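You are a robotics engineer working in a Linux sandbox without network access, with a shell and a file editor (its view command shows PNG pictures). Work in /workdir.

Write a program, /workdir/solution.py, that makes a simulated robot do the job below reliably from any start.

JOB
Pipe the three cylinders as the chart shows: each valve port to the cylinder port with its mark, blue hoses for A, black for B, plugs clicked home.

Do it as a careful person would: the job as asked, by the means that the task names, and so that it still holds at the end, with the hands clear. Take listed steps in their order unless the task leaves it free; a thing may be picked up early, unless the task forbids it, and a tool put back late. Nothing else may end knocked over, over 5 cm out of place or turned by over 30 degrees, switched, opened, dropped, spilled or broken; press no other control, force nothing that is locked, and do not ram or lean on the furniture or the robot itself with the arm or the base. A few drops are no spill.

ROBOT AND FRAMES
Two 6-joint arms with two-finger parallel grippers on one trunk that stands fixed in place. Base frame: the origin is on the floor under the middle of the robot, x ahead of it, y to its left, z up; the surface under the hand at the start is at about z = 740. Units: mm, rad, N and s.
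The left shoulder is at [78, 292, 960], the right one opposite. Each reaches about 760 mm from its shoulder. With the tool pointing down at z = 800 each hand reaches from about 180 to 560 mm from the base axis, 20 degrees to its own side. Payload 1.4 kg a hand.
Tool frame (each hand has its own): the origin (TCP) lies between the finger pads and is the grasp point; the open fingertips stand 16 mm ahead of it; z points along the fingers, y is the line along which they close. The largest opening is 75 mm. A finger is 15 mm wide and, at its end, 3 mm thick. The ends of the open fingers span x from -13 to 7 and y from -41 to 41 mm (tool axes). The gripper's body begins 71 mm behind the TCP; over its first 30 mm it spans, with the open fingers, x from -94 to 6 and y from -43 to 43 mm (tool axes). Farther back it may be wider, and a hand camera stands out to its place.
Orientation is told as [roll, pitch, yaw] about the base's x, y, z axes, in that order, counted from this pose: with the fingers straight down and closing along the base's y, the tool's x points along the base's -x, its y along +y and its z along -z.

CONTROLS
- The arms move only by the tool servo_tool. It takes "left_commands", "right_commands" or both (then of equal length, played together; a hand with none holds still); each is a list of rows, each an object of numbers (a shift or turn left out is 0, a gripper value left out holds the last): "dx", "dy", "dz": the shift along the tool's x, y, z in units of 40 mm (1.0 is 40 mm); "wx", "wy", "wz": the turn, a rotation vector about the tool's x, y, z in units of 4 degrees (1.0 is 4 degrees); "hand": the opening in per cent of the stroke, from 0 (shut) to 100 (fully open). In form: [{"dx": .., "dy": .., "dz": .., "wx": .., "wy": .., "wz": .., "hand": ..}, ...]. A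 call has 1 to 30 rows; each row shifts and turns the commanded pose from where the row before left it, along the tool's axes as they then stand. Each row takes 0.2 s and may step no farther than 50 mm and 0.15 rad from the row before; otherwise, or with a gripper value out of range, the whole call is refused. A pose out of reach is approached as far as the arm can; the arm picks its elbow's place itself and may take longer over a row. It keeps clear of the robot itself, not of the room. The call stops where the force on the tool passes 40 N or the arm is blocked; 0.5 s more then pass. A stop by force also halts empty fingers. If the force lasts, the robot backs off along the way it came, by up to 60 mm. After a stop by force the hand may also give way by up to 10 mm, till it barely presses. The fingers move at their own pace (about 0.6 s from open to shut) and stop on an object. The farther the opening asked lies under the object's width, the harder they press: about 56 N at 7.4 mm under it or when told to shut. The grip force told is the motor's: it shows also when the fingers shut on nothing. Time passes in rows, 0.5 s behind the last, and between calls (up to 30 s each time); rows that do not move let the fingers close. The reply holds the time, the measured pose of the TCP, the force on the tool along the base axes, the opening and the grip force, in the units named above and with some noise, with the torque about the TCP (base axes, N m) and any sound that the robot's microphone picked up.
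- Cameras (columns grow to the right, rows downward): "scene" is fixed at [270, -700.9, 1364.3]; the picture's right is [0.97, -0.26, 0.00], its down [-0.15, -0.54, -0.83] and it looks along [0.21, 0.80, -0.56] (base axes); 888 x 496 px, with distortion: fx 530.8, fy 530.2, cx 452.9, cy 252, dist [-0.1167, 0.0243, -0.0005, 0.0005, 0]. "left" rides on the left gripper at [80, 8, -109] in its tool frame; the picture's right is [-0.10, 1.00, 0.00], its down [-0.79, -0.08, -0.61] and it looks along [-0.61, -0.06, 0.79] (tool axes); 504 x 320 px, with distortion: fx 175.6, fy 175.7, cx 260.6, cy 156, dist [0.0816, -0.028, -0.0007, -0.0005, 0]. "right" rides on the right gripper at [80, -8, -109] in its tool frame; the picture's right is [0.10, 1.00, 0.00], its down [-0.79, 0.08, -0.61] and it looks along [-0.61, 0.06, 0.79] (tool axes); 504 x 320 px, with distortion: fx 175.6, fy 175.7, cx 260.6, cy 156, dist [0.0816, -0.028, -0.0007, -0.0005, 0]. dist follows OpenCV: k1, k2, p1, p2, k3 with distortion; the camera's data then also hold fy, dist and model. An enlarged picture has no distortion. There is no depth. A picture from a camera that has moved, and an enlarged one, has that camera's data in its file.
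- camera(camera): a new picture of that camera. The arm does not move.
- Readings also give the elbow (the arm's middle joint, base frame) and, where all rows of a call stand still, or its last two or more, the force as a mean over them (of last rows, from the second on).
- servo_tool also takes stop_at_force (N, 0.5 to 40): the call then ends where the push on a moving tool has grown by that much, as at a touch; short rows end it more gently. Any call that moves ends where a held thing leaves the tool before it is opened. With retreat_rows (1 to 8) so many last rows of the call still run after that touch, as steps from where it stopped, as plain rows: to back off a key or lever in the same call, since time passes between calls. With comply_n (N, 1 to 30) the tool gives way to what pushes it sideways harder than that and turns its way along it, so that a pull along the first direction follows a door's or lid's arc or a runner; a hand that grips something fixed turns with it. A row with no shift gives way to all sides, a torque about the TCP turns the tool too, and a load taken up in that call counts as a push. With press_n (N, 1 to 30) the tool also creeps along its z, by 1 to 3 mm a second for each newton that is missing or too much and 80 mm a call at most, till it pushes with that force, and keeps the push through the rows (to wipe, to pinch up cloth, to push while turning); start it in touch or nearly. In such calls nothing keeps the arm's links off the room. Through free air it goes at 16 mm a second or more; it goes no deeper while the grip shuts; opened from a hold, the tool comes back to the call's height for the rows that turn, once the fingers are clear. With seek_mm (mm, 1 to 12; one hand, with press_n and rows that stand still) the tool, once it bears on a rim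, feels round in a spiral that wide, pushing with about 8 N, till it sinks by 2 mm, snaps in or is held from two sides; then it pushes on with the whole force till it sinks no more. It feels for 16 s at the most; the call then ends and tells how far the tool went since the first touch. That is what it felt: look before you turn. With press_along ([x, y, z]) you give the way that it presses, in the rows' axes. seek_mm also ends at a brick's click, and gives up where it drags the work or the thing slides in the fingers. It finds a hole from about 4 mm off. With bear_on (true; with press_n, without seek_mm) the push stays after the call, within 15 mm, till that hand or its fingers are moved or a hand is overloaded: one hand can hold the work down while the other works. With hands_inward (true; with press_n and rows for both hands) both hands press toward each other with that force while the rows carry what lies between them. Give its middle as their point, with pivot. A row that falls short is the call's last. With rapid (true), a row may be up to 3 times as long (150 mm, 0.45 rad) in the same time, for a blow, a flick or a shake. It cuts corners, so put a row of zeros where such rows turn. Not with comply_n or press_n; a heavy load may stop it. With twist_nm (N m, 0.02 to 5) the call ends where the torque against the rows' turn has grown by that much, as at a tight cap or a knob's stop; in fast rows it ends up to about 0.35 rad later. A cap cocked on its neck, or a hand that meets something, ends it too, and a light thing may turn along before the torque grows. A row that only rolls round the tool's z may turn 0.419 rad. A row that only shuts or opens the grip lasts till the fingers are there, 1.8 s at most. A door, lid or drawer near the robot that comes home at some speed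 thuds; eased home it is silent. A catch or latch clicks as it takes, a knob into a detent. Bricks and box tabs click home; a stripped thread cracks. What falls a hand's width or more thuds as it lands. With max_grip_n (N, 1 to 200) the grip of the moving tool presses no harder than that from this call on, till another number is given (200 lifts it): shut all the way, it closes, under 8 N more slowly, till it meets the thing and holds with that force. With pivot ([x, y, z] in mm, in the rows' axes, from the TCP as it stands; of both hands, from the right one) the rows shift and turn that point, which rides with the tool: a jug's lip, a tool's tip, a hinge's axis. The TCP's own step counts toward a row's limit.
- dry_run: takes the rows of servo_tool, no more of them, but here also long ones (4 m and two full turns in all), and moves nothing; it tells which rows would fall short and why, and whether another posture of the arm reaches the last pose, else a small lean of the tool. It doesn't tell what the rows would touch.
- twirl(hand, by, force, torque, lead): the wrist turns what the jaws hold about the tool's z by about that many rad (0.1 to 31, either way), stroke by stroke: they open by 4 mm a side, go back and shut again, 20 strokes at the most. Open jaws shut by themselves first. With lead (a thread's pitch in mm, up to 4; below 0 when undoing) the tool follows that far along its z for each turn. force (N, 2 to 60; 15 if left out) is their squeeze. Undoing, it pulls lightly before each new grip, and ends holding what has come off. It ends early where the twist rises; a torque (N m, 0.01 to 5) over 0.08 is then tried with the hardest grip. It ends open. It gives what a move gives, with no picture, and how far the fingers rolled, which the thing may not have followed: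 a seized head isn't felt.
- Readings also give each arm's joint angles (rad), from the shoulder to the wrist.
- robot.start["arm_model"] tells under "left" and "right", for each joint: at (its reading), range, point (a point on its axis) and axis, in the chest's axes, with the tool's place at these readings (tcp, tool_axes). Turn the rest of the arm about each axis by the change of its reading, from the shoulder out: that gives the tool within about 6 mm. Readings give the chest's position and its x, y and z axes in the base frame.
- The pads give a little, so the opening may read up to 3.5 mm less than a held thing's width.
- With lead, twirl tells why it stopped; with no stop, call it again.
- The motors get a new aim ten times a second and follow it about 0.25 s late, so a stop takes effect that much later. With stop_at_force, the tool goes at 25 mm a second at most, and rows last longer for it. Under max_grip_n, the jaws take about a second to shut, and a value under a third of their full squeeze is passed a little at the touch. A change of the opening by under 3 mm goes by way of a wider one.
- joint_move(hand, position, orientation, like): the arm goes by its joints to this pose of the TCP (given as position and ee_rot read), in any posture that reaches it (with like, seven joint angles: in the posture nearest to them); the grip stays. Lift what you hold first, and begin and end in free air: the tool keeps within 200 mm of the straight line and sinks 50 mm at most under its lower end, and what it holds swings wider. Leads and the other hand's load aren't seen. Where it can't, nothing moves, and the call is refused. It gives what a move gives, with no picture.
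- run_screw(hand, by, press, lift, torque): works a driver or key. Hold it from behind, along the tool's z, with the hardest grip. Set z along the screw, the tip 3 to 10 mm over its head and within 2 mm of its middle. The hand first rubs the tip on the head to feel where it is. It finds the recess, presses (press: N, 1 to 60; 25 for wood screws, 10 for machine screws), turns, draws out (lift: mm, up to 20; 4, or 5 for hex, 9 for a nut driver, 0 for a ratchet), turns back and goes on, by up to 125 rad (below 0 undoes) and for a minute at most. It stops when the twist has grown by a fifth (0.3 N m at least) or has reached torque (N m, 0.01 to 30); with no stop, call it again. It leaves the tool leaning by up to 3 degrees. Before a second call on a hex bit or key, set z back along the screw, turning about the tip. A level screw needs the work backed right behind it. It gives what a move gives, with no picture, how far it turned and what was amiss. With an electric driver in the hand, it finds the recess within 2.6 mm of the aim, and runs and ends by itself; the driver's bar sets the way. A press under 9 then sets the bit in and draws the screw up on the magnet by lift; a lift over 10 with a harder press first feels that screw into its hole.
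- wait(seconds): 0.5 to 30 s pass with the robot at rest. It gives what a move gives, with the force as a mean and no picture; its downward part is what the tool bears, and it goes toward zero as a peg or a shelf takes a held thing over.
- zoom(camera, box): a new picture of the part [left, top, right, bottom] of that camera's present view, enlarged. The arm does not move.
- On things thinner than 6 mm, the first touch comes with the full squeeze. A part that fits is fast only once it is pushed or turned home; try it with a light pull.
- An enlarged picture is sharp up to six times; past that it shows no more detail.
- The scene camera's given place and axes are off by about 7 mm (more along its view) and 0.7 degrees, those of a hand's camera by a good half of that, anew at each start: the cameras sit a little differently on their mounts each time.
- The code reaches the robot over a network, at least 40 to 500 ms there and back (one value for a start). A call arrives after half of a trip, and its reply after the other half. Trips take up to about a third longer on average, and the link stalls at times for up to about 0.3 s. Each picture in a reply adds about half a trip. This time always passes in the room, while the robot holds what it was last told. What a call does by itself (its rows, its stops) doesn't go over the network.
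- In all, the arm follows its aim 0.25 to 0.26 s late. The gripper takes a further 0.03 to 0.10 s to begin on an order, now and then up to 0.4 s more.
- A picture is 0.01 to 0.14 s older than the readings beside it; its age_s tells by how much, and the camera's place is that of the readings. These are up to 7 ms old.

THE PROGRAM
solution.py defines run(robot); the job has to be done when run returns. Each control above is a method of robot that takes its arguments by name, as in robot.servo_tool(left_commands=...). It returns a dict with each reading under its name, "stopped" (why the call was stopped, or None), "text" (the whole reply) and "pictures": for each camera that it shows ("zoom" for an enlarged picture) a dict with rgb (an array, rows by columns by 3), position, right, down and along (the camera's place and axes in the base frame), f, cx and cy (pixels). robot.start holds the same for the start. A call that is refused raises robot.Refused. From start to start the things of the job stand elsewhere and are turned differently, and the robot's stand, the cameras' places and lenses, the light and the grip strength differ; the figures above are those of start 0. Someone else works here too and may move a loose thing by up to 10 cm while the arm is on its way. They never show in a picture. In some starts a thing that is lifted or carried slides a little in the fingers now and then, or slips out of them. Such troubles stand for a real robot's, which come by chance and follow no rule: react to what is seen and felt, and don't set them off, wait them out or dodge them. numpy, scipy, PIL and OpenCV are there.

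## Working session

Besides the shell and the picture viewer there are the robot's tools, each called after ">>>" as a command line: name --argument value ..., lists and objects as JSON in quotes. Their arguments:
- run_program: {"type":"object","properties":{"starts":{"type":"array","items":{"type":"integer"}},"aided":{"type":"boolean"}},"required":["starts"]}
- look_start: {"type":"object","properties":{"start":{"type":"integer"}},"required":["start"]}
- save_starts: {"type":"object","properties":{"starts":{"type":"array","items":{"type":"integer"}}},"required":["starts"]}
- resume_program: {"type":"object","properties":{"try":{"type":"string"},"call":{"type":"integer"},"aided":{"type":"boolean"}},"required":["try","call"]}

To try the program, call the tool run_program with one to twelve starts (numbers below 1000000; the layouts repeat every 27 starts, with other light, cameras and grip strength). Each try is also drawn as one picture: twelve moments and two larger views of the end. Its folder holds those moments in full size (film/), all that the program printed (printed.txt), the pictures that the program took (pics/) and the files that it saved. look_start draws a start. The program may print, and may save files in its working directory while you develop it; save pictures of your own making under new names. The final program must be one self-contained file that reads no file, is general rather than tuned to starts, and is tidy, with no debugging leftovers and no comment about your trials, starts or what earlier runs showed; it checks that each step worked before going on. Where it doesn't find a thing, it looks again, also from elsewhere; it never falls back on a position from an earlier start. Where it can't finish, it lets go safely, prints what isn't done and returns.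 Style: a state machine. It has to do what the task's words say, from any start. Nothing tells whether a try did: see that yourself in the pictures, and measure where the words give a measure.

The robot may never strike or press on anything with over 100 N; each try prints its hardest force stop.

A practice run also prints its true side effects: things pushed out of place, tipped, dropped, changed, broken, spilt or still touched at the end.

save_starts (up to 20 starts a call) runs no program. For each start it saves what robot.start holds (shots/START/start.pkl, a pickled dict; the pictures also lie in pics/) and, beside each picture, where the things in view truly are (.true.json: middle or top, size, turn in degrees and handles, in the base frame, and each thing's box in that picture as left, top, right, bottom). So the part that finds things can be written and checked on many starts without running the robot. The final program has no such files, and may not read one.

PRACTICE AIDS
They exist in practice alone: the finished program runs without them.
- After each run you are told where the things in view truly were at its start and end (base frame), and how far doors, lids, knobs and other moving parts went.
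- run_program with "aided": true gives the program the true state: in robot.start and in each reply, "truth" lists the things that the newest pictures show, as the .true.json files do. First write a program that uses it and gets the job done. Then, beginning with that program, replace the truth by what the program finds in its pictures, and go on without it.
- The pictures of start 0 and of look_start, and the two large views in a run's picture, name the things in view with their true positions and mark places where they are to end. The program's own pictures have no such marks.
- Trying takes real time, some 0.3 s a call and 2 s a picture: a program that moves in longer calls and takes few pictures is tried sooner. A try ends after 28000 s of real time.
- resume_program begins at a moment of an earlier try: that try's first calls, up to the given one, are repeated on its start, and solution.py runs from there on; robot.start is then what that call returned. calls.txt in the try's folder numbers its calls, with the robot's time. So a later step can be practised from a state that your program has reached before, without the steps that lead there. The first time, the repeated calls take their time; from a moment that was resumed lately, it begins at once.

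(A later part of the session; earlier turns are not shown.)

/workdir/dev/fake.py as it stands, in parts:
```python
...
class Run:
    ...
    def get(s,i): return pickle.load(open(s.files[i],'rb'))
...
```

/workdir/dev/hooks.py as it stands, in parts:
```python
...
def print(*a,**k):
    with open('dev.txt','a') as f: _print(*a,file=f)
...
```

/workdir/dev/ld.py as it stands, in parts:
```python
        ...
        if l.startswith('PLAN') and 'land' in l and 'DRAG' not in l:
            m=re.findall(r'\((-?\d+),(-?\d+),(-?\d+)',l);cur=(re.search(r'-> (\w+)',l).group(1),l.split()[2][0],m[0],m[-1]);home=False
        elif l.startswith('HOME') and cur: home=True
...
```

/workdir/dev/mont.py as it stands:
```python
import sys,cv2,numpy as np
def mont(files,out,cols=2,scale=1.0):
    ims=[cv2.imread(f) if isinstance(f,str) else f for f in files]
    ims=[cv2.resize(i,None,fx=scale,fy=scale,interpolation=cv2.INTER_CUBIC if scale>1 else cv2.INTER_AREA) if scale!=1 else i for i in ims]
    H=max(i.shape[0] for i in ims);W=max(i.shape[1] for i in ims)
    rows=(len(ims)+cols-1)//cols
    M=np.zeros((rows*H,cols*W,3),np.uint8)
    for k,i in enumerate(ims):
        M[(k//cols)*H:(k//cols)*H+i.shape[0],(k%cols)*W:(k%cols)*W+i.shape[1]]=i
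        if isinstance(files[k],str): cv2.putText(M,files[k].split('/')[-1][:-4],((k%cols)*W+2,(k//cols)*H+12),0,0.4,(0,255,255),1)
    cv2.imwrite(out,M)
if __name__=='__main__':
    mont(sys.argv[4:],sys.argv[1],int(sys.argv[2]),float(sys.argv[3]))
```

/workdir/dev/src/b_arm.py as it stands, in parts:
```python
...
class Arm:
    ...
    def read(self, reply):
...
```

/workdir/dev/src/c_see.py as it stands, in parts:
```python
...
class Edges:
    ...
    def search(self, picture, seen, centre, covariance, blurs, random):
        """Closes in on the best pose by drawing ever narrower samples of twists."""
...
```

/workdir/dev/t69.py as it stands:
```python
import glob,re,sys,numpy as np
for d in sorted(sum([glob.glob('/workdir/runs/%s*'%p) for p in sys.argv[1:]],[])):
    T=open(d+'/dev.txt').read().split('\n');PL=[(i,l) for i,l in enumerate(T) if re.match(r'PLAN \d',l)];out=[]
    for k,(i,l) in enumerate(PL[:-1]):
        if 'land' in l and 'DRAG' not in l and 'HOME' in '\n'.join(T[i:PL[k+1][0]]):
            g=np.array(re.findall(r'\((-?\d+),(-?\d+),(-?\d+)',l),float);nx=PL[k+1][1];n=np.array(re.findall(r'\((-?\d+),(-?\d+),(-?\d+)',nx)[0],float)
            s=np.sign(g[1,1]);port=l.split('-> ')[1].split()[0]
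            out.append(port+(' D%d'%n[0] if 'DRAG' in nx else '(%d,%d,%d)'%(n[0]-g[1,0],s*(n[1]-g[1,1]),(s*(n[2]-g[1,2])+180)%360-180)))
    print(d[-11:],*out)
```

```bash
cd /workdir/runs; python3 - <<'E'
import glob,re,collections,numpy as np
g=collections.defaultdict(list)
for f in sorted(glob.glob('03[4679]*/dev.txt')+glob.glob('042*/dev.txt')):
    L=open(f).read().split('\n')
    for a,b in zip(L,L[1:]):
        if b.startswith('   out') and a.startswith('   fit'):
            w=b.split();g[a.split()[1],w[1]].append((float(w[2]),f[:11]))
for k in sorted(g):
    v=np.array([x for x,_ in g[k]]);print(*k,len(v),np.round(np.percentile(v[np.isfinite(v)],[2,25,50,75,95]),1),[(n[:3]+n[9:],x) for x,n in g[k] if x>np.median(v)+1.6][:8])
E
```

```text
confirm c1A 50 [-1.6 -0.8 -0.4 -0.1  0.6] []
confirm c1B 50 [-1.7 -0.8 -0.4  0.1  0.5] []
confirm c2A 48 [-2.2 -1.4 -0.9 -0.4  0.4] [('03636', 1.0), ('04268', 2.5)]
confirm c2B 49 [-2.8 -1.6 -1.2 -0.9  0. ] []
confirm c3A 49 [-2.3 -1.1 -0.7 -0.4  0.2] []
confirm c3B 51 [-1.9 -1.  -0.7 -0.4  0.1] []
confirm v1A 50 [-2.  -1.  -0.6 -0.3  0.2] []
confirm v1B 50 [-2.  -1.1 -0.8 -0.4  0. ] []
confirm v2A 48 [-1.9 -1.  -0.6 -0.4 -0.3] []
confirm v2B 48 [-1.6 -1.2 -0.7 -0.2  0.4] []
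confirm v3A 49 [-1.8 -1.  -0.7 -0.3  0.3] []
confirm v3B 50 [-1.8 -1.  -0.7 -0.3  0.3] []
inspect c1A 75 [-1.2 -1.  -0.9 -0.8 -0.6] [('03749', 5.1)]
inspect c1B 76 [-1.5 -1.2 -1.1 -0.9 -0.1] [('03964', 0.7)]
inspect c2A 47 [-2.2 -1.1 -1.  -0.8 -0.3] [('04268', 1.3)]
inspect c2B 69 [-2.2 -1.4 -1.1 -0.7  1. ] [('03743', inf), ('03964', 0.9), ('03964', 1.2), ('03964', 1.6), ('03964', 2.5), ('03964', 1.0), ('03964', 0.8)]
inspect c3A 76 [-1.2 -1.  -0.8 -0.7 -0.4] [('03661', 2.5), ('03661', 2.5)]
inspect c3B 78 [-1.6 -1.2 -1.  -0.7 -0.2] [('03427', inf), ('03434', inf), ('03741', 0.9), ('04274', 1.4), ('04274', 0.9)]
inspect v1A 75 [-0.8 -0.5 -0.4 -0.2  0.1] []
inspect v1B 77 [-0.8 -0.6 -0.4 -0.2  0.3] []
inspect v2A 50 [-0.9 -0.5 -0.4 -0.3  0.1] [('04267', 7.4)]
inspect v2B 72 [-1.  -0.7 -0.5 -0.4  0.5] [('03743', 1.7), ('03743', 1.2)]
inspect v3A 79 [-0.8 -0.5 -0.3 -0.2  0.3] [('03964', 4.0), ('03964', 1.8)]
inspect v3B 78 [-1.2 -0.7 -0.5 -0.3  0.3] [('03957', inf)]
```

```bash
cd /workdir/dev; cat rv.py | head -20; grep -E "^PLAN" ../runs/042_start68/dev.txt | sed -n '13,19p' | cut -c1-140; python3 rv.py 042_start68:590:6
```

```text
from fake import *
import re
# rv.py run:from:count  maps at each PLAN with the logged move
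ims=[]
for arg in sys.argv[1:]:
    n,k,c=arg.split(':');R=Run(n);S=surveys(R);L=[l for l in open(R.dir+'/dev.txt') if re.match(r'PLAN \d',l) and int(l.split()[-1])>=int(k)][:int(c)]
    for l in L:
        no=int(l.split()[-1]);first=[s for s in S if s<=no][-1];prev=[s for s in S if s<first]
        pl=[i for i in R.kind('plan') if i<no];t=open(R.dir+'/dev.txt').read();before=t[:t.index(l)].split('\n');none=[b for b in before if b.startswith('PLAN')][-1:]
        if none and none[0].startswith('PLAN none'): first=[s for s in S if s<=no][-1-int(none[0].split()[2])]
        M=survey_at(R,first);im=mapimg(M,[],1.0,rgbmap(M));pts=[np.array(m,float) for m in re.findall(r'\((-?\d+),(-?\d+),',l)]
        for ends,route,m in R.get(pl[-1])['hoses']:
            if any(e is not None and isinstance(e[1],str) for e in ends):
                for q in route[::2]: cv2.circle(im,M.f(q),1,(0,255,255),-1)
        cv2.circle(im,M.f(pts[0]),12,(0,0,255),1)
        if len(pts)>1: cv2.arrowedLine(im,M.f(pts[0]),M.f(pts[1]),(0,0,255),1,tipLength=.05)
        im=label(im[:305,20:-20],n+' '+re.sub(r'\|[\d.]+','',l[9:-1]));ims.append(cv2.resize(im,None,fx=.72,fy=.72,interpolation=cv2.INTER_AREA))
mont(ims,'/workdir/v/a.png',2)
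PLAN 7s right blu(-115,-268,-33|0.87) sw 0 ln 0 t 30 gc 3.2 -> v2A blu(-135,0,-35|0.00) c 50  pic 566
PLAN 4s right blu(-105,10,96|0.82) sw 0 ln 0 t 30 gc 1.5 -> v2A blu(-185,240,70|0.00) c 42  pic 583
PLAN 10s left blu(-183,211,99|0.86) sw -12 ln -0 t 6 gc 3.0 -> v2A blu(-160,270,70|0.00) c 42  pic 606
PLAN 3s left blu(-163,226,89|0.96) sw -12 ln -0 t 30 gc 1.3 -> v2A None c 7 land blu(-130,384,90|0.00) pic 627
PLAN 3s left blu(-110,338,59|0.86) sw 0 ln 0 t 30 gc 33.8 -> c2A None c 78  pic 656
PLAN 0s left blu(-193,333,74|0.95) sw 0 ln 0 t 30 gc 0.0 -> c2A None c 0  pic 699
PLAN 3s left bla(-73,53,-152|0.60) sw 180 ln 0 t 30 gc 44.6 -> v2B bla(-110,-60,100|0.00) c 111  pic 743
```

View /workdir/v/a.png

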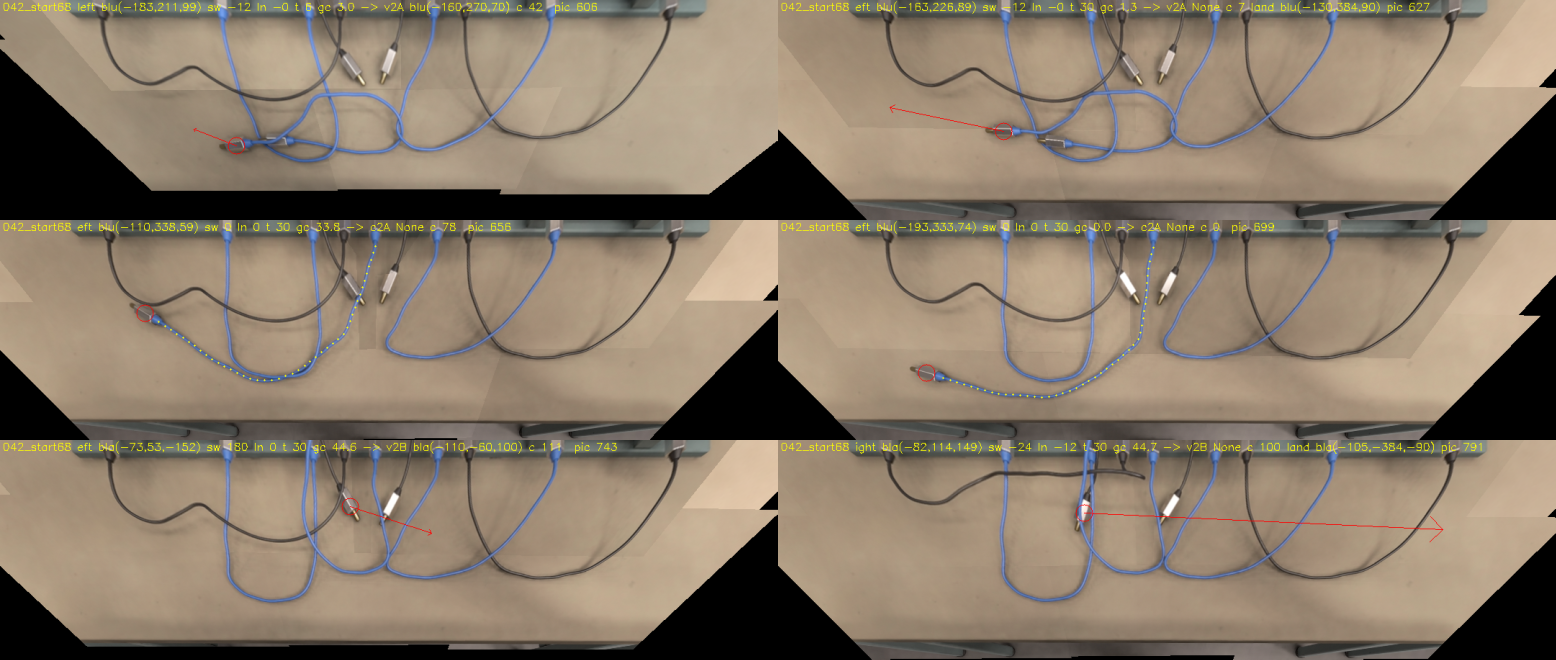

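```bash
cd /workdir/dev; grep -E "^PLAN" ../runs/042_start68/dev.txt | sed -n '6,12p' | cut -c1-140; python3 rv.py 042_start68:240:6
```

```text
PLAN 1s left blu(-125,420,100|0.89) sw 0 ln 0 t 30 gc 0.0 -> c1A None c 0  pic 283
PLAN 12s left bla(-125,302,98|0.85) sw 0 ln 0 t 30 gc 0.0 -> v2B bla(-185,330,100|0.00) c 23  pic 344
PLAN 11s left blu(-122,136,84|0.78) sw -24 ln -0 t 30 gc 2.7 -> v2A blu(-135,360,70|0.00) c 13  pic 381
PLAN 23s right blu(-135,-93,-87|0.86) sw 24 ln 0 t 30 gc 2.5 -> v2A blu(-110,-270,0|0.00) c 21  pic 430
PLAN 9s left bla(-97,1,-112|0.84) sw 0 ln 0 t 30 gc 0.1 -> v1B None c 97 land bla(-105,422,90|0.00) pic 475
PLAN none 1 pic 512
PLAN 0s left bla(-90,339,84|0.88) sw 0 ln 0 t 30 gc 0.0 -> c1B None c 0  pic 533
```

View /workdir/v/a.png

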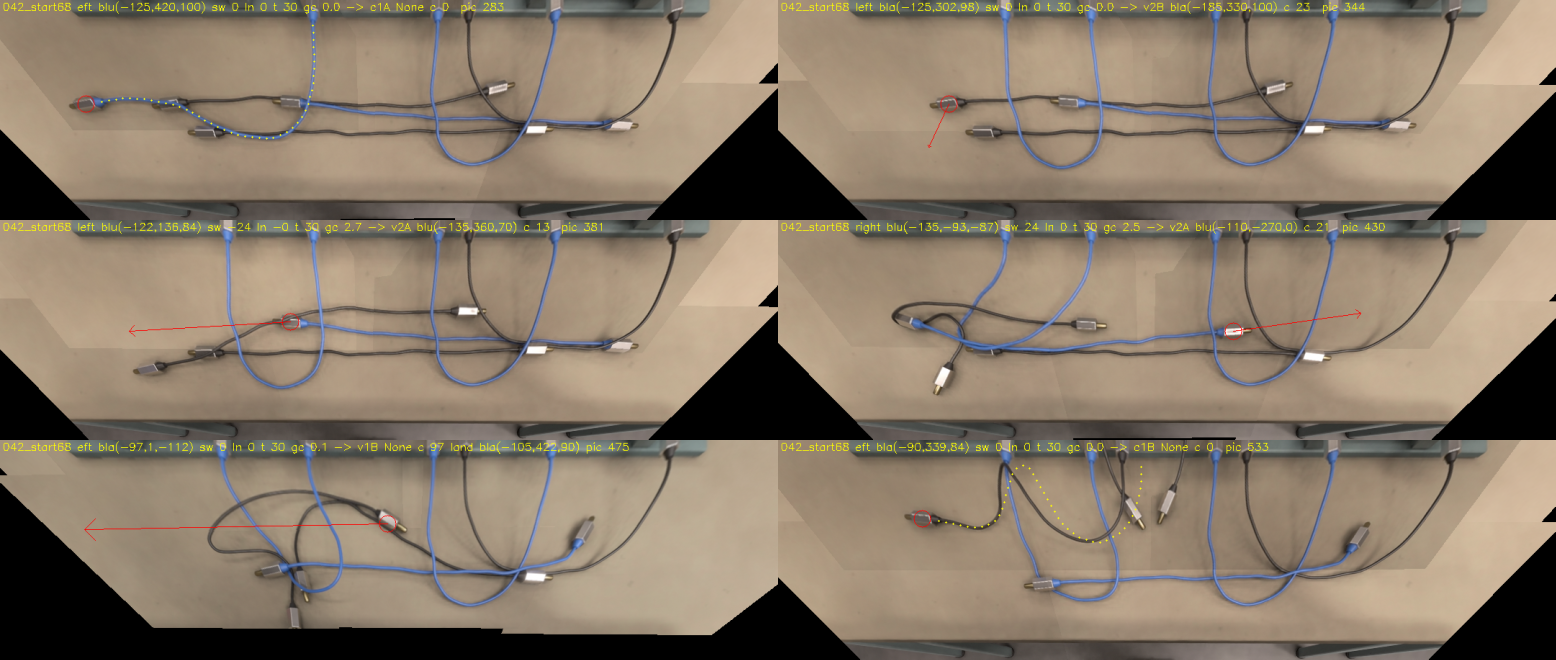

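```bash
cd /workdir/dev; python3 t69.py 042 | cut -c1-200; grep -E "^PLAN" ../runs/042_start67/dev.txt | sed -n '14,40p' | cut -c1-130; 
```

```text
042_start65 v1B(9,-4,-2) v1A(1,3,-6) v3B(14,-19,-1) v3A(1,-2,-18) v2B(24,-9,-36) v2A(12,-70,-37)
042_start66 v1A(1,-3,-5) v1B(8,-2,-16) v3B(4,-2,-3) v3A(5,-17,-12) v2A(8,-96,-10) v2B(-29,-20,7)
042_start67 v3B(-6,-18,1) v3A(6,-16,-19) v1B(-11,1,0) v1A(-28,1,0) v2A(-14,-24,-19) v2B(-25,-113,52)
042_start68 v3B(16,-8,-5) v3A(-8,1,-25) v1A(0,-5,10) v1B(15,-83,-6) v2A(20,-46,-31) v2B(-7,-28,7)
042_start69 v3B(1,-28,-12) v3A(-8,-10,-19) v1B(-8,-2,2) v1A(10,7,-3) v2B(4,-26,-21) v2A(12,10,-11)
042_start70 v1B(0,7,-3) v3A(-1,-22,-3) v3B(22,-14,-11) v1A(-31,-8,6) v2B(3,-15,-13) v2A(11,-40,-23)
042_start71 v3B(20,-1,-4) v1A(1,-5,-5) v1B(16,-1,-17) v3A(-7,11,-7) v2B(-18,-5,-4) v2A(20,-38,-28)
042_start72 v3A(14,-14,-5) v3B(7,-7,-2) v1B(-8,-63,20) v1A(14,-3,-5) v2B(8,3,-21) v2A(8,-1,-14)
042_start73 v3B(-28,-17,-17) v3A(-19,-10,-15) v1B(-6,-1,2) v1A(-19,0,-3) v2A D-169 v2B(-25,-10,-2)
042_start74 v3B(-2,-13,-12) v1B(-15,-1,-4) v1A(-5,4,-7) v3A(-1,-2,-4) v2B(45,-90,-62) v2A(2,-8,-16)
PLAN 4s left blu(-156,438,87|0.89) sw 0 ln 0 t 30 gc 0.0 -> v2A None c 29 land blu(-105,384,90|0.00) pic 554
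PLAN 1s left blu(-119,360,71|0.90) sw 0 ln 0 t 30 gc 0.0 -> c2A None c 0  pic 611
PLAN 13s right bla(-158,-99,-95|0.00) sw 180 ln 0 t 30 gc 0.0 -> DRAG bla(-120,-66,-88|0.00) c 5 land bla(-120,-66,-88|0.00) pic 6
PLAN 5s right bla(-139,76,86|0.00) sw 0 ln 0 t 30 gc 0.0 -> DRAG bla(-120,17,77|0.00) c 9 land bla(-120,17,77|0.00) pic 683
PLAN 7s left bla(-3,139,87|0.00) sw 192 ln 22 t 30 gc 9.4 -> DRAG bla(-160,262,90|0.00) c 15 land bla(-160,262,90|0.00) pic 730
PLAN 8s left bla(-5,143,89|0.00) sw 192 ln 22 t 30 gc 16.4 -> DRAG bla(-160,267,90|0.00) c 21 land bla(-160,267,90|0.00) pic 781
PLAN 6s right bla(-75,2,35|0.00) sw 0 ln 0 t 30 gc 3.6 -> DRAG bla(-160,63,91|0.00) c 23 land bla(-159,-22,91|0.00) pic 832
PLAN 4s left bla(-152,98,-157|0.61) sw 12 ln 0 t 30 gc 38.4 -> v2B bla(-110,30,-70|0.00) c 97  pic 871
PLAN 7s right bla(-45,-2,40|0.00) sw 0 ln 0 t 30 gc 0.0 -> DRAG bla(-160,87,90|0.00) c 18 land bla(-160,-16,90|0.00) pic 904
PLAN 4s right bla(-47,-1,48|0.00) sw -12 ln -0 t 30 gc 4.4 -> DRAG bla(-120,75,79|0.00) c 21 land bla(-139,-24,79|0.00) pic 931
PLAN 9s left bla(-89,108,-170|0.00) sw 180 ln 0 t 30 gc 0.0 -> DRAG bla(-120,164,117|0.00) c 12 land bla(-112,148,117|0.00) pic 95
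PLAN 3s right bla(-105,-70,-126|0.00) sw 180 ln 0 t 30 gc 0.0 -> DRAG bla(-160,-190,-92|0.00) c 6 land bla(-160,-190,-92|0.00) pic
PLAN 3s left bla(-159,120,-176|0.00) sw 180 ln 0 t 30 gc 0.0 -> DRAG bla(-160,189,94|0.00) c 7 land bla(-160,189,94|0.00) pic 972
PLAN 4s right bla(-84,-30,-94|0.00) sw 180 ln 0 t 30 gc 0.0 -> DRAG bla(-160,-169,-92|0.00) c 9 land bla(-160,-158,-92|0.00) pic 9
PLAN 4s left bla(-87,46,99|0.00) sw 180 ln 0 t 30 gc 0.8 -> DRAG bla(-160,108,94|0.00) c 15 land bla(-153,7,94|0.00) pic 994
PLAN 4s right bla(-130,32,-97|0.00) sw 180 ln 0 t 30 gc 0.0 -> DRAG bla(-160,-255,-94|0.00) c 5 land bla(-160,-255,-94|0.00) pic 1
PLAN 1s right bla(-151,-286,-77|0.90) sw 0 ln 0 t 30 gc 0.0 -> v2B None c 7 land bla(-130,-384,-90|0.00) pic 1022
PLAN 2s right bla(-155,-271,-142|0.84) sw 12 ln 0 t 6 gc 7.6 -> c2B bla(-185,-330,-100|0.00) c 18  pic 1047
PLAN 0s right bla(-184,-334,-102|0.84) sw 0 ln 0 t 30 gc 0.0 -> c2B None c 0  pic 1060
```

```bash
cd /workdir/dev; python3 rv.py 042_start67:500:10
```

```text
(no output)
```

View /workdir/v/a.png

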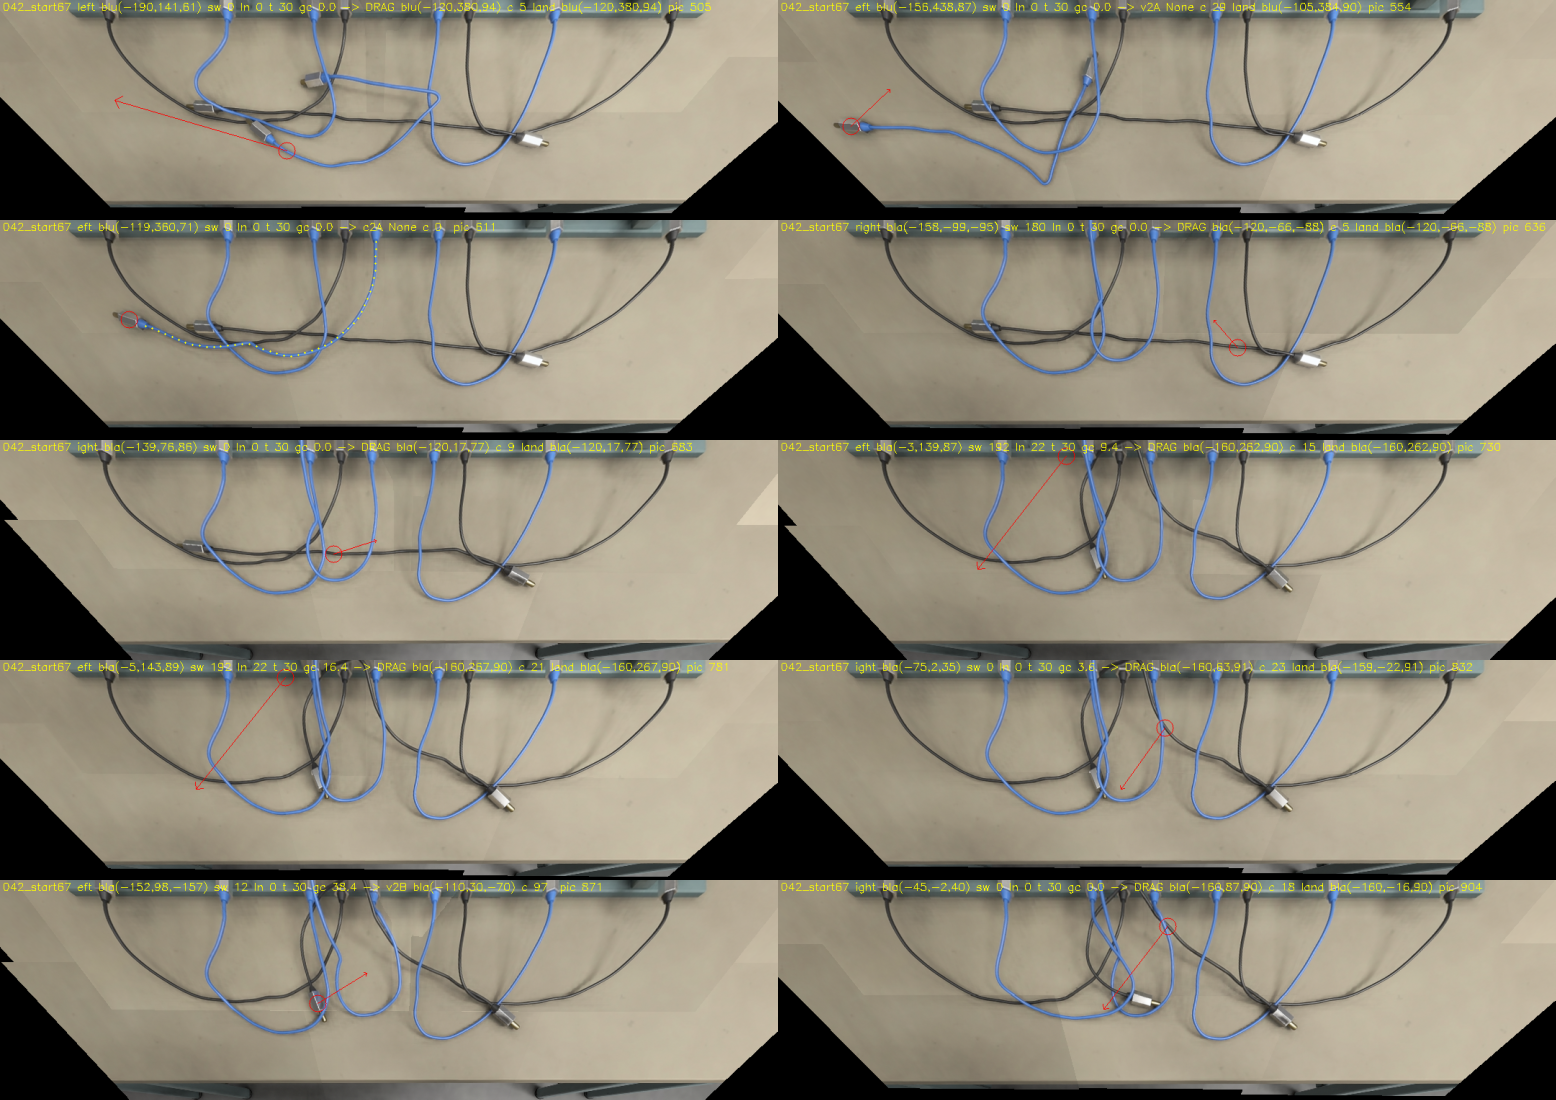

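```bash
cd /workdir/dev; cat > t79.py <<'E'
import glob,re,sys
rows=[]
for f in sorted(glob.glob('/workdir/runs/03[4679]*/dev.txt')+glob.glob('/workdir/runs/04[2-9]*/dev.txt')):
    T=open(f).read();parts=re.split(r'^(?=PLAN \d)',T,flags=re.M)[1:];n=0;mv=[]
    for p in parts:
        l=p.split('\n')[0];gc=float(re.search(r'gc ([\d.]+)',l)[1]);port=l.split('-> ')[1].split()[0]
        kind='D' if port=='DRAG' else 'hoist' if 'land' in l else 'second' if ' None c' in l else 'P' if port[:2]=='v2' and n<8 else 'H'
        tr=[x.replace('the ','').replace('did not get there','')[:34] for x in re.findall(r'^(?!seat)\w+: .*',p,re.M) if not x.startswith('Not')]
        mv.append(dict(run=f.split('/')[-2].replace('_start','/'),pic=int(l.split()[-1]),kind=kind,gc=gc,n=n,tr=tr,home='HOME' in p,pop='pop' in p,l=l,port=port))
        n+='HOME' in p
    rows.append(mv)
if __name__=='__main__':
  A=sorted([(m['gc'],m,mv[i+1:i+3]) for mv in rows for i,m in enumerate(mv) if m['gc']>16 and m['kind']!='D'],key=lambda x:x[0])
  for gc,m,nx in A: print('%.0f'%gc,m['run'],m['pic'],m['kind'],'n%d'%m['n'],'HOME' if m['home'] else '',m['tr'][:1],'POP'*m['pop'],'>',*[x['kind'][0]+'%.0f'%x['gc'] for x in nx])
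E
python3 t79.py | grep -v "039/64" | cut -c1-110
```

```text
17 039/63 211 hoist n6 HOME []  > s0 h3
17 037/45 324 P n6  []  > h2 s0
17 037/48 448 H n11  ['pick: there is no room to take plu']  > H15 H19
19 037/48 482 H n11  ['pick: there is no room to take plu']  > D0 s5
19 039/62 326 hoist n6  ['hoist: left arm : held back']  > h0 s0
19 034/34 281 hoist n8 HOME []  > s0 h7
20 036/55 354 hoist n10 HOME []  > s0
22 037/43 644 second n9 HOME [] POP > D0 H2
23 037/46 350 second n9  ['pick: fingers shut to 0 mm, not on']  > D5 s0
24 042/65 409 second n11  ['align: left arm : held back']  > D0 D0
25 037/42 333 second n9  ['align: left arm : held back']  > D0 s0
25 042/68 858 H n10  []  > h60 H44
26 034/27 557 second n9  ['align: left arm : held back']  > D0 s5
31 042/66 401 second n9 HOME []  > H1 h4
32 036/53 463 second n9  ['align: right arm : held back']  > D0 s7
34 042/68 656 second n9  ['back_out: plug does not go into cy']  > s0 H45
34 036/39 170 second n3  ['pick: fingers shut to 4 mm, not on']  > D0 H3
34 034/27 79 second n1  ['pick: right arm : stopped in row 5']  > s12 h1
34 034/29 125 second n3 HOME []  > h1 s0
34 034/34 356 second n11 HOME []  > s0
34 037/49 665 second n9 HOME []  > H7 h4
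34 039/59 375 second n9 HOME []  > H1 h0
35 039/57 312 H n5  ['pick: plug is not where it was see']  > D3 D7
38 042/67 871 H n10  []  > D0 D4
39 039/63 313 second n9  ['pick: right arm : stopped in row 1']  > D0 D0
44 042/68 899 H n10  ['pick: plug slipped from fingers']  > h6 s3
44 039/57 439 H n5  ['pick: right arm : stopped in row 1']  > H10 s0
45 042/68 743 H n10  ['lay_down: left arm : stopped in ro']  > h45 H11
45 042/68 791 hoist n10  ['pick: plug is not where it was see']  > H11 H25
47 039/57 648 second n7  ['pick: plug is not where it was see']  > D3 D3
60 042/68 875 hoist n10  ['pick: fingers shut to 0 mm, not on']  > H44 h6
```

```bash
cd /workdir/dev; cat > t80.py <<'E'
from t79 import *
from fake import *
out=[]
for mv in rows:
    if not any(m['kind']=='D' for m in mv): continue
    R=Run(mv[0]['run'].replace('/','_start'));pl=R.kind('plan')
    for i,m in enumerate(mv):
        if m['kind']!='D' or m['run'] in('039/64',): continue
        H=R.get([k for k in pl if k<m['pic']][-1])['hoses'];v=np.array(re.findall(r'\((-?\d+),(-?\d+),(-?\d+)',m['l']),float);p,h=v[0,:2],np.radians(v[0,2])
        e,r,_=min(H,key=lambda h:np.linalg.norm(h[1]-p,axis=1).min());k=np.linalg.norm(r-p,axis=1).argmin();w=r[min(k+2,len(r)-1)]-r[max(k-2,0)]
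        if w@[np.cos(h),np.sin(h)]<0: e,k=e[::-1],len(r)-1-k
        loose=not any(x is not None and len(x)==2 for x in e);nx=mv[i+1] if i+1<len(mv) else None
        out.append((loose,max(413-5*k,15)+22,m['run'],m['pic'],'?' if e[1] is None else '',v[0,0],v[1,0],m['tr'][:1],nx and nx['kind'][0]+'%.0f'%nx['gc']))
for lo in (True,False):
    print('loose' if lo else 'begun')
    print(' | '.join('%d %s:%d%s x%d>%d %s %s'%(o[1],o[2][-2:],o[3],o[4],o[5],o[6],'T' if o[7] else '',o[8]) for o in sorted(out) if o[0]==lo))
print()
for mv in rows:
    s=''.join({'second':'s','hoist':'h'}.get(m['kind'],m['kind'])+'!'*bool(m['tr']) for m in mv).replace('hs','.')
    print(mv[0]['run'][1:],s,end='  ')
E
python3 t80.py
```

```text
loose
37 67:1011 x-130>-160  h0 | 45 26:481 x-60>-120  h0 | 45 67:505 x-190>-120  h0 | 50 30:363 x-99>-160  H1 | 60 71:489 x-120>-80  h3 | 70 30:344 x-57>-120  D0 | 85 67:781? x-5>-160 T D4 | 90 25:261 x-161>-120  D0 | 90 26:385 x-169>-160 T D0 | 90 67:730? x-3>-160 T D16 | 100 25:308 x-151>-120  D0 | 100 25:396 x-202>-120  h0 | 100 26:350 x-143>-160  D0 | 100 67:636 x-158>-120  D0 | 105 43:669 x-129>-120  H2 | 110 26:404 x-186>-160  h6 | 110 26:430 x-171>-160  D0 | 115 25:357? x-144>-120  D0 | 120 67:961 x-105>-160  D0 | 145 67:972 x-159>-160  D0 | 150 58:339 x-82>-120  h0 | 170 67:983 x-84>-160  D1 | 195 67:683? x-139>-120  D9 | 210 67:950 x-89>-120  D0 | 245 67:931? x-47>-120 T D0 | 250 67:994 x-87>-160  D0 | 255 67:904? x-45>-160  D4 | 270 67:832? x-75>-160  H38 | 310 43:1298? x-137>-120  H10
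begun
37 27:570 x-157>-120  s5 | 37 42:430 x-155>-80  D0 | 37 44:374 x-85>-160  s0 | 37 57:894 x-56>-120  D0 | 40 43:1482 x-94>-160  s13 | 40 65:478 x-189>-120  s2 | 45 48:495 x-96>-160  s5 | 50 42:376 x-172>-80  s0 | 50 43:1469 x-78>-120  D0 | 50 59:142 x-41>-80  s0 | 55 39:228 x-125>-160  H3 | 75 41:614? x-43>-120  s2 | 90 57:1009 x-119>-120  s8 | 95 57:1049 x-73>-120  s0 | 125 42:441 x-163>-160  s0 | 130 63:328 x-237>-120  D0 | 130 73:435 x-224>-120  H0 | 145 47:582 x-192>-120  H8 | 155 65:456 x-206>-120  D0 | 175 53:510 x-191>-80  s7 | 175 73:292 x-169>-120  D0 | 180 43:631 x-102>-120  s22 | 180 46:371 x-169>-120  s0 | 180 65:467 x-189>-120  D1 | 195 54:989? x-243>-120  s4 | 200 54:816? x-245>-120 T D3 | 200 43:407? x-243>-120 T D0 | 200 43:614? x-244>-120  D0 | 200 57:776? x-238>-80  s1 | 210 43:1082? x-233>-80  H7 | 215 43:982? x-228>-80  D2 | 215 57:732? x-233>-80  D3 | 230 57:426? x-210>-80  H44 | 235 57:272? x-211>-80  H35 | 235 57:382? x-209>-80  D7 | 260 43:550? x-180>-50  D8 | 265 63:339 x-141>-50  s0 | 270 73:392? x-140>-50  D0 | 300 57:928 x-53>-50  D14 | 310 57:941 x-61>-50  D0 | 315 57:909 x-109>-50  D0

34/25 ....DDDDh!.H.  34/26 ..H.H.DD!Dh!DD.Hh!.  34/27 .!s.h!h!H!h!...!DsH.s  34/28 h!.h!Hh!h!.h!h!h!h!h!h!h!  34/29 ...H.!s.H.  34/30 .H!....DDHh!H.!s!s  34/31 ...HH...  34/32 .H...H.H.  34/33 ...H.H..  34/34 ....h!..s  36/35 ...Hh!..HH.  36/36 ..H....  36/37 ....H..  36/38 ....H.H.  36/39 ..!DHs..H..  36/52 .P...H.H.  36/53 ..Ph!..H.!Ds!sH.  36/54 ....H.h!D!Ds  36/55 .!Hsh!..H...  36/61 .!s..h!H!H!.H..  37/40 ..PP.P!P...!s  37/41 ..PP..Hh!.h!hDs  37/42 .....!Ds!DDsh!h!H.  37/43 ....HhD!DDDsDHHh!DDHsDHh!Hh!h!hDDs!s  37/44 ...PhDsh!..  37/45 .h!.!s.HP..H.  37/46 ...h!.H.!Ds.  37/47 h!.h!..P.H..!DHHs  37/48 ..Hh!...!shH!H!H!H!H!H!Ds  37/49 ..P.H!H.h!H!h!H.H.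  39/50 ...P..H.  39/51 .HP.P.H..HH.  39/56 ..P.P...  39/57 .P.HhDH!DDH!HsHPP.!DDs!shDDDDDsDsH.  39/58 ...HH..D.  39/59 .hDsPP...H.  39/60 ...H.H.H.  39/62 ...h!.H.!H!H!  39/63 ...H..!DDs.  39/64 ...hD!Hs.Hh!h!h!h!h!h!h!h!h!HDD!D!DDDh!h!h!  42/65 ....H.H.!DDDs  42/66 ...P.H.H.  42/67 ..PPP!.P.D.DDD!D!DHDD!DDDDDDhHs  42/68 ...PPP.HHH.!sH!h!H!Hh!H!.  42/69 ...P...  42/70 .....Hh!.  42/71 ...PP!P..D.  42/72 ...P.H.H.  42/73 ....HhDDDHHsH.  42/74 .h!h!h!.H.P...  
```

```bash
cd /workdir/dev; python3 - <<'E'
from t79 import *
for mv in rows:
    if mv[0]['run'] in('042/67','042/71'): print(mv[0]['run'],[(m['kind'],m['pic']) for m in mv if m['kind']=='P'])
E
python3 rv.py 042_start67:170:5 042_start71:200:5
```

```text
042/67 [('P', 197), ('P', 216), ('P', 261), ('P', 358)]
042/71 [('P', 320), ('P', 333), ('P', 370)]
```

View /workdir/v/a.png

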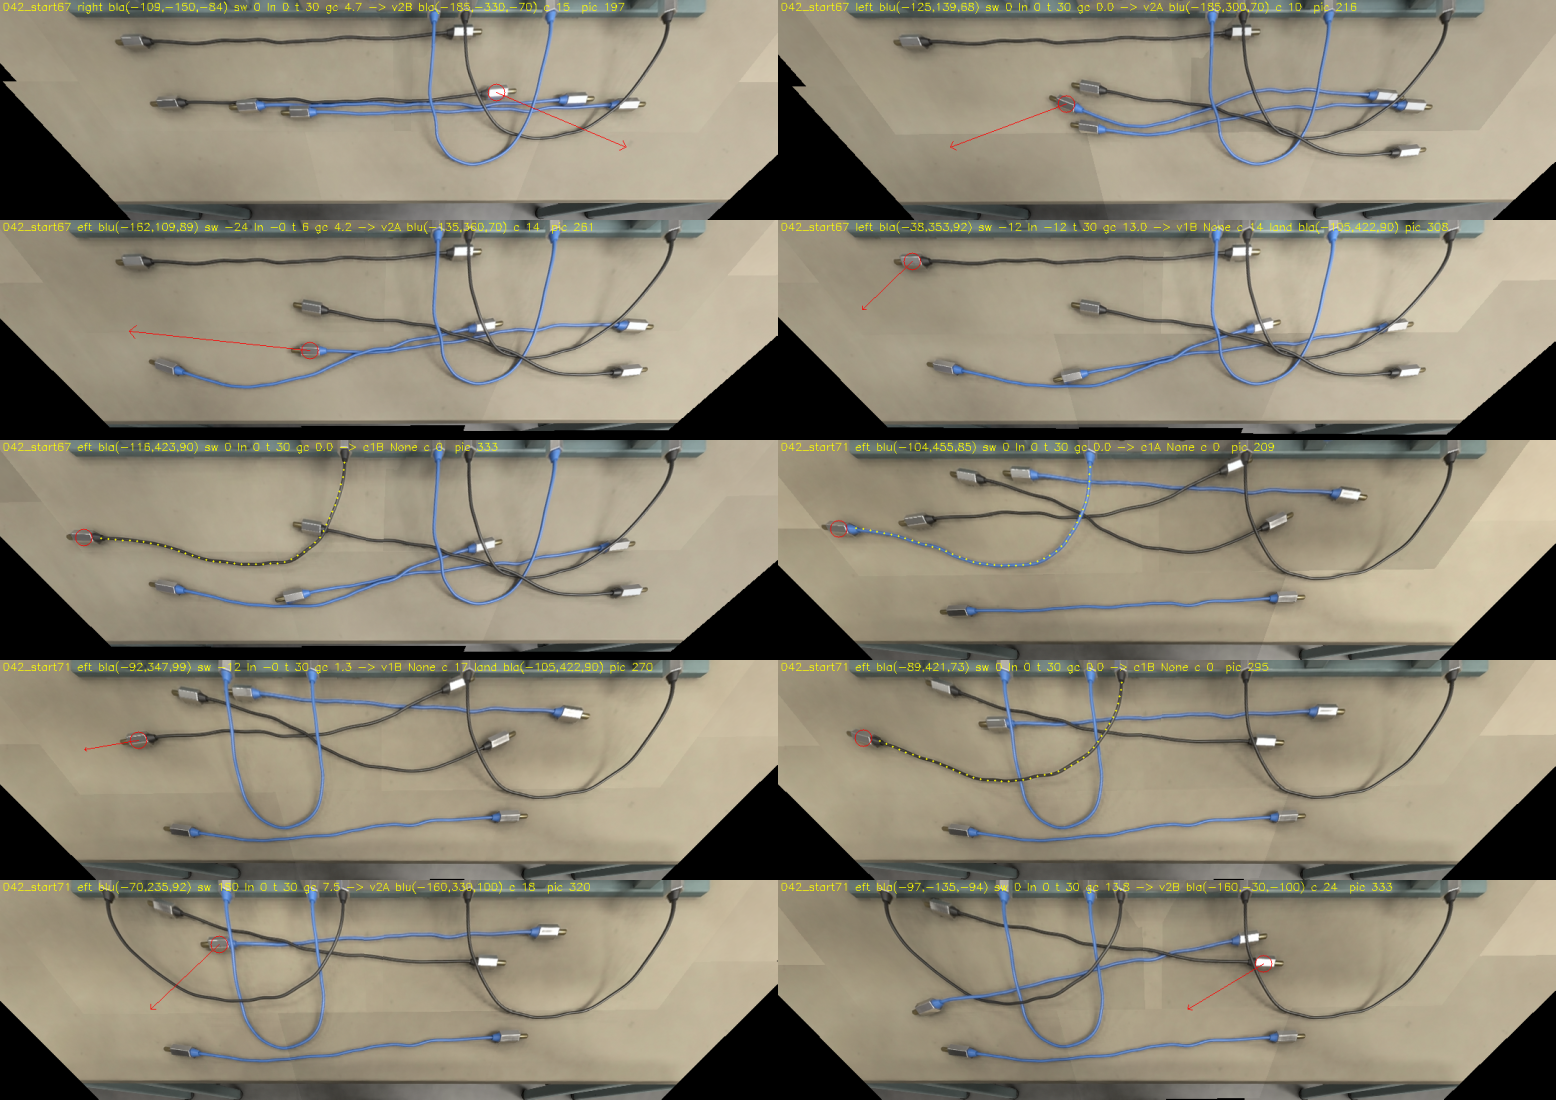

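```bash
cd /workdir/dev; cat > t81.py <<'E'
from t79 import *
import numpy as np,collections
g=collections.defaultdict(list)
for mv in rows:
    for i,m in enumerate(mv[:-1]):
        if m['kind']=='hoist' and m['home'] and m['port'][:2]=='v2':
            v=np.array(re.findall(r'\((-?\d+),(-?\d+),(-?\d+)',m['l']),int);nx=mv[i+1];w=np.array(re.findall(r'\((-?\d+),(-?\d+),(-?\d+)',nx['l']),int)[0]
            g[v[1,0],abs(v[1,1])].append(('%s%s'%('*' if m['run'][:3]=='042' else '','D' if nx['kind']=='D' else '%d,%d'%(-w[0],abs(w[1]))+('!%d'%nx['gc'] if nx['gc']>15 else '')+('H' if nx['kind']=='H' else '')),nx['kind']=='D' or nx['gc']>15))
for k,v in sorted(g.items()): print(tuple(map(int,k)),len(v),sum(b for _,b in v),' '.join(a for a,_ in v))
E
python3 t81.py; python3 rv.py 042_start65:385:4 042_start73:270:4
```

```text
(-180, 384) 12 1 193,381 206,379 203,376 179,371 111,285 72,342!34 195,371 179,360 177,365 173,380 208,350 194,342
(-160, 384) 18 2 233,299 151,397 171,393 165,357 164,364 161,346 168,353 154,384 165,381 154,338 154,388 154,373 162,370 172,376 82,336!32 D 154,382 168,392
(-150, 384) 2 1 142,332 108,355!24
(-130, 384) 40 8 117,299!26 112,386 130,388 125,316 114,379 158,387 D 126,364 D D 141,381 133,395 103,381 137,391 141,314 152,346 122,360 152,399 D 134,380 123,360 132,357 141,388 138,386 168,251!38 *118,314!23 *159,364 *155,271H *110,338!33 *137,356 *126,358 *118,394 *127,369 *119,344 *148,379 *110,346 *122,383 *155,374 *85,294 *128,376
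(-125, 349) 4 2 125,315!24 182,261H 177,268 133,379!34
(-105, 384) 20 4 109,379 142,365 120,387 102,392 114,394 97,393 122,336!22 111,385 107,374 199,263 133,384!34 132,377 101,361 133,360 104,379 *81,375 *97,288!31 *119,360 *97,387 *D
```

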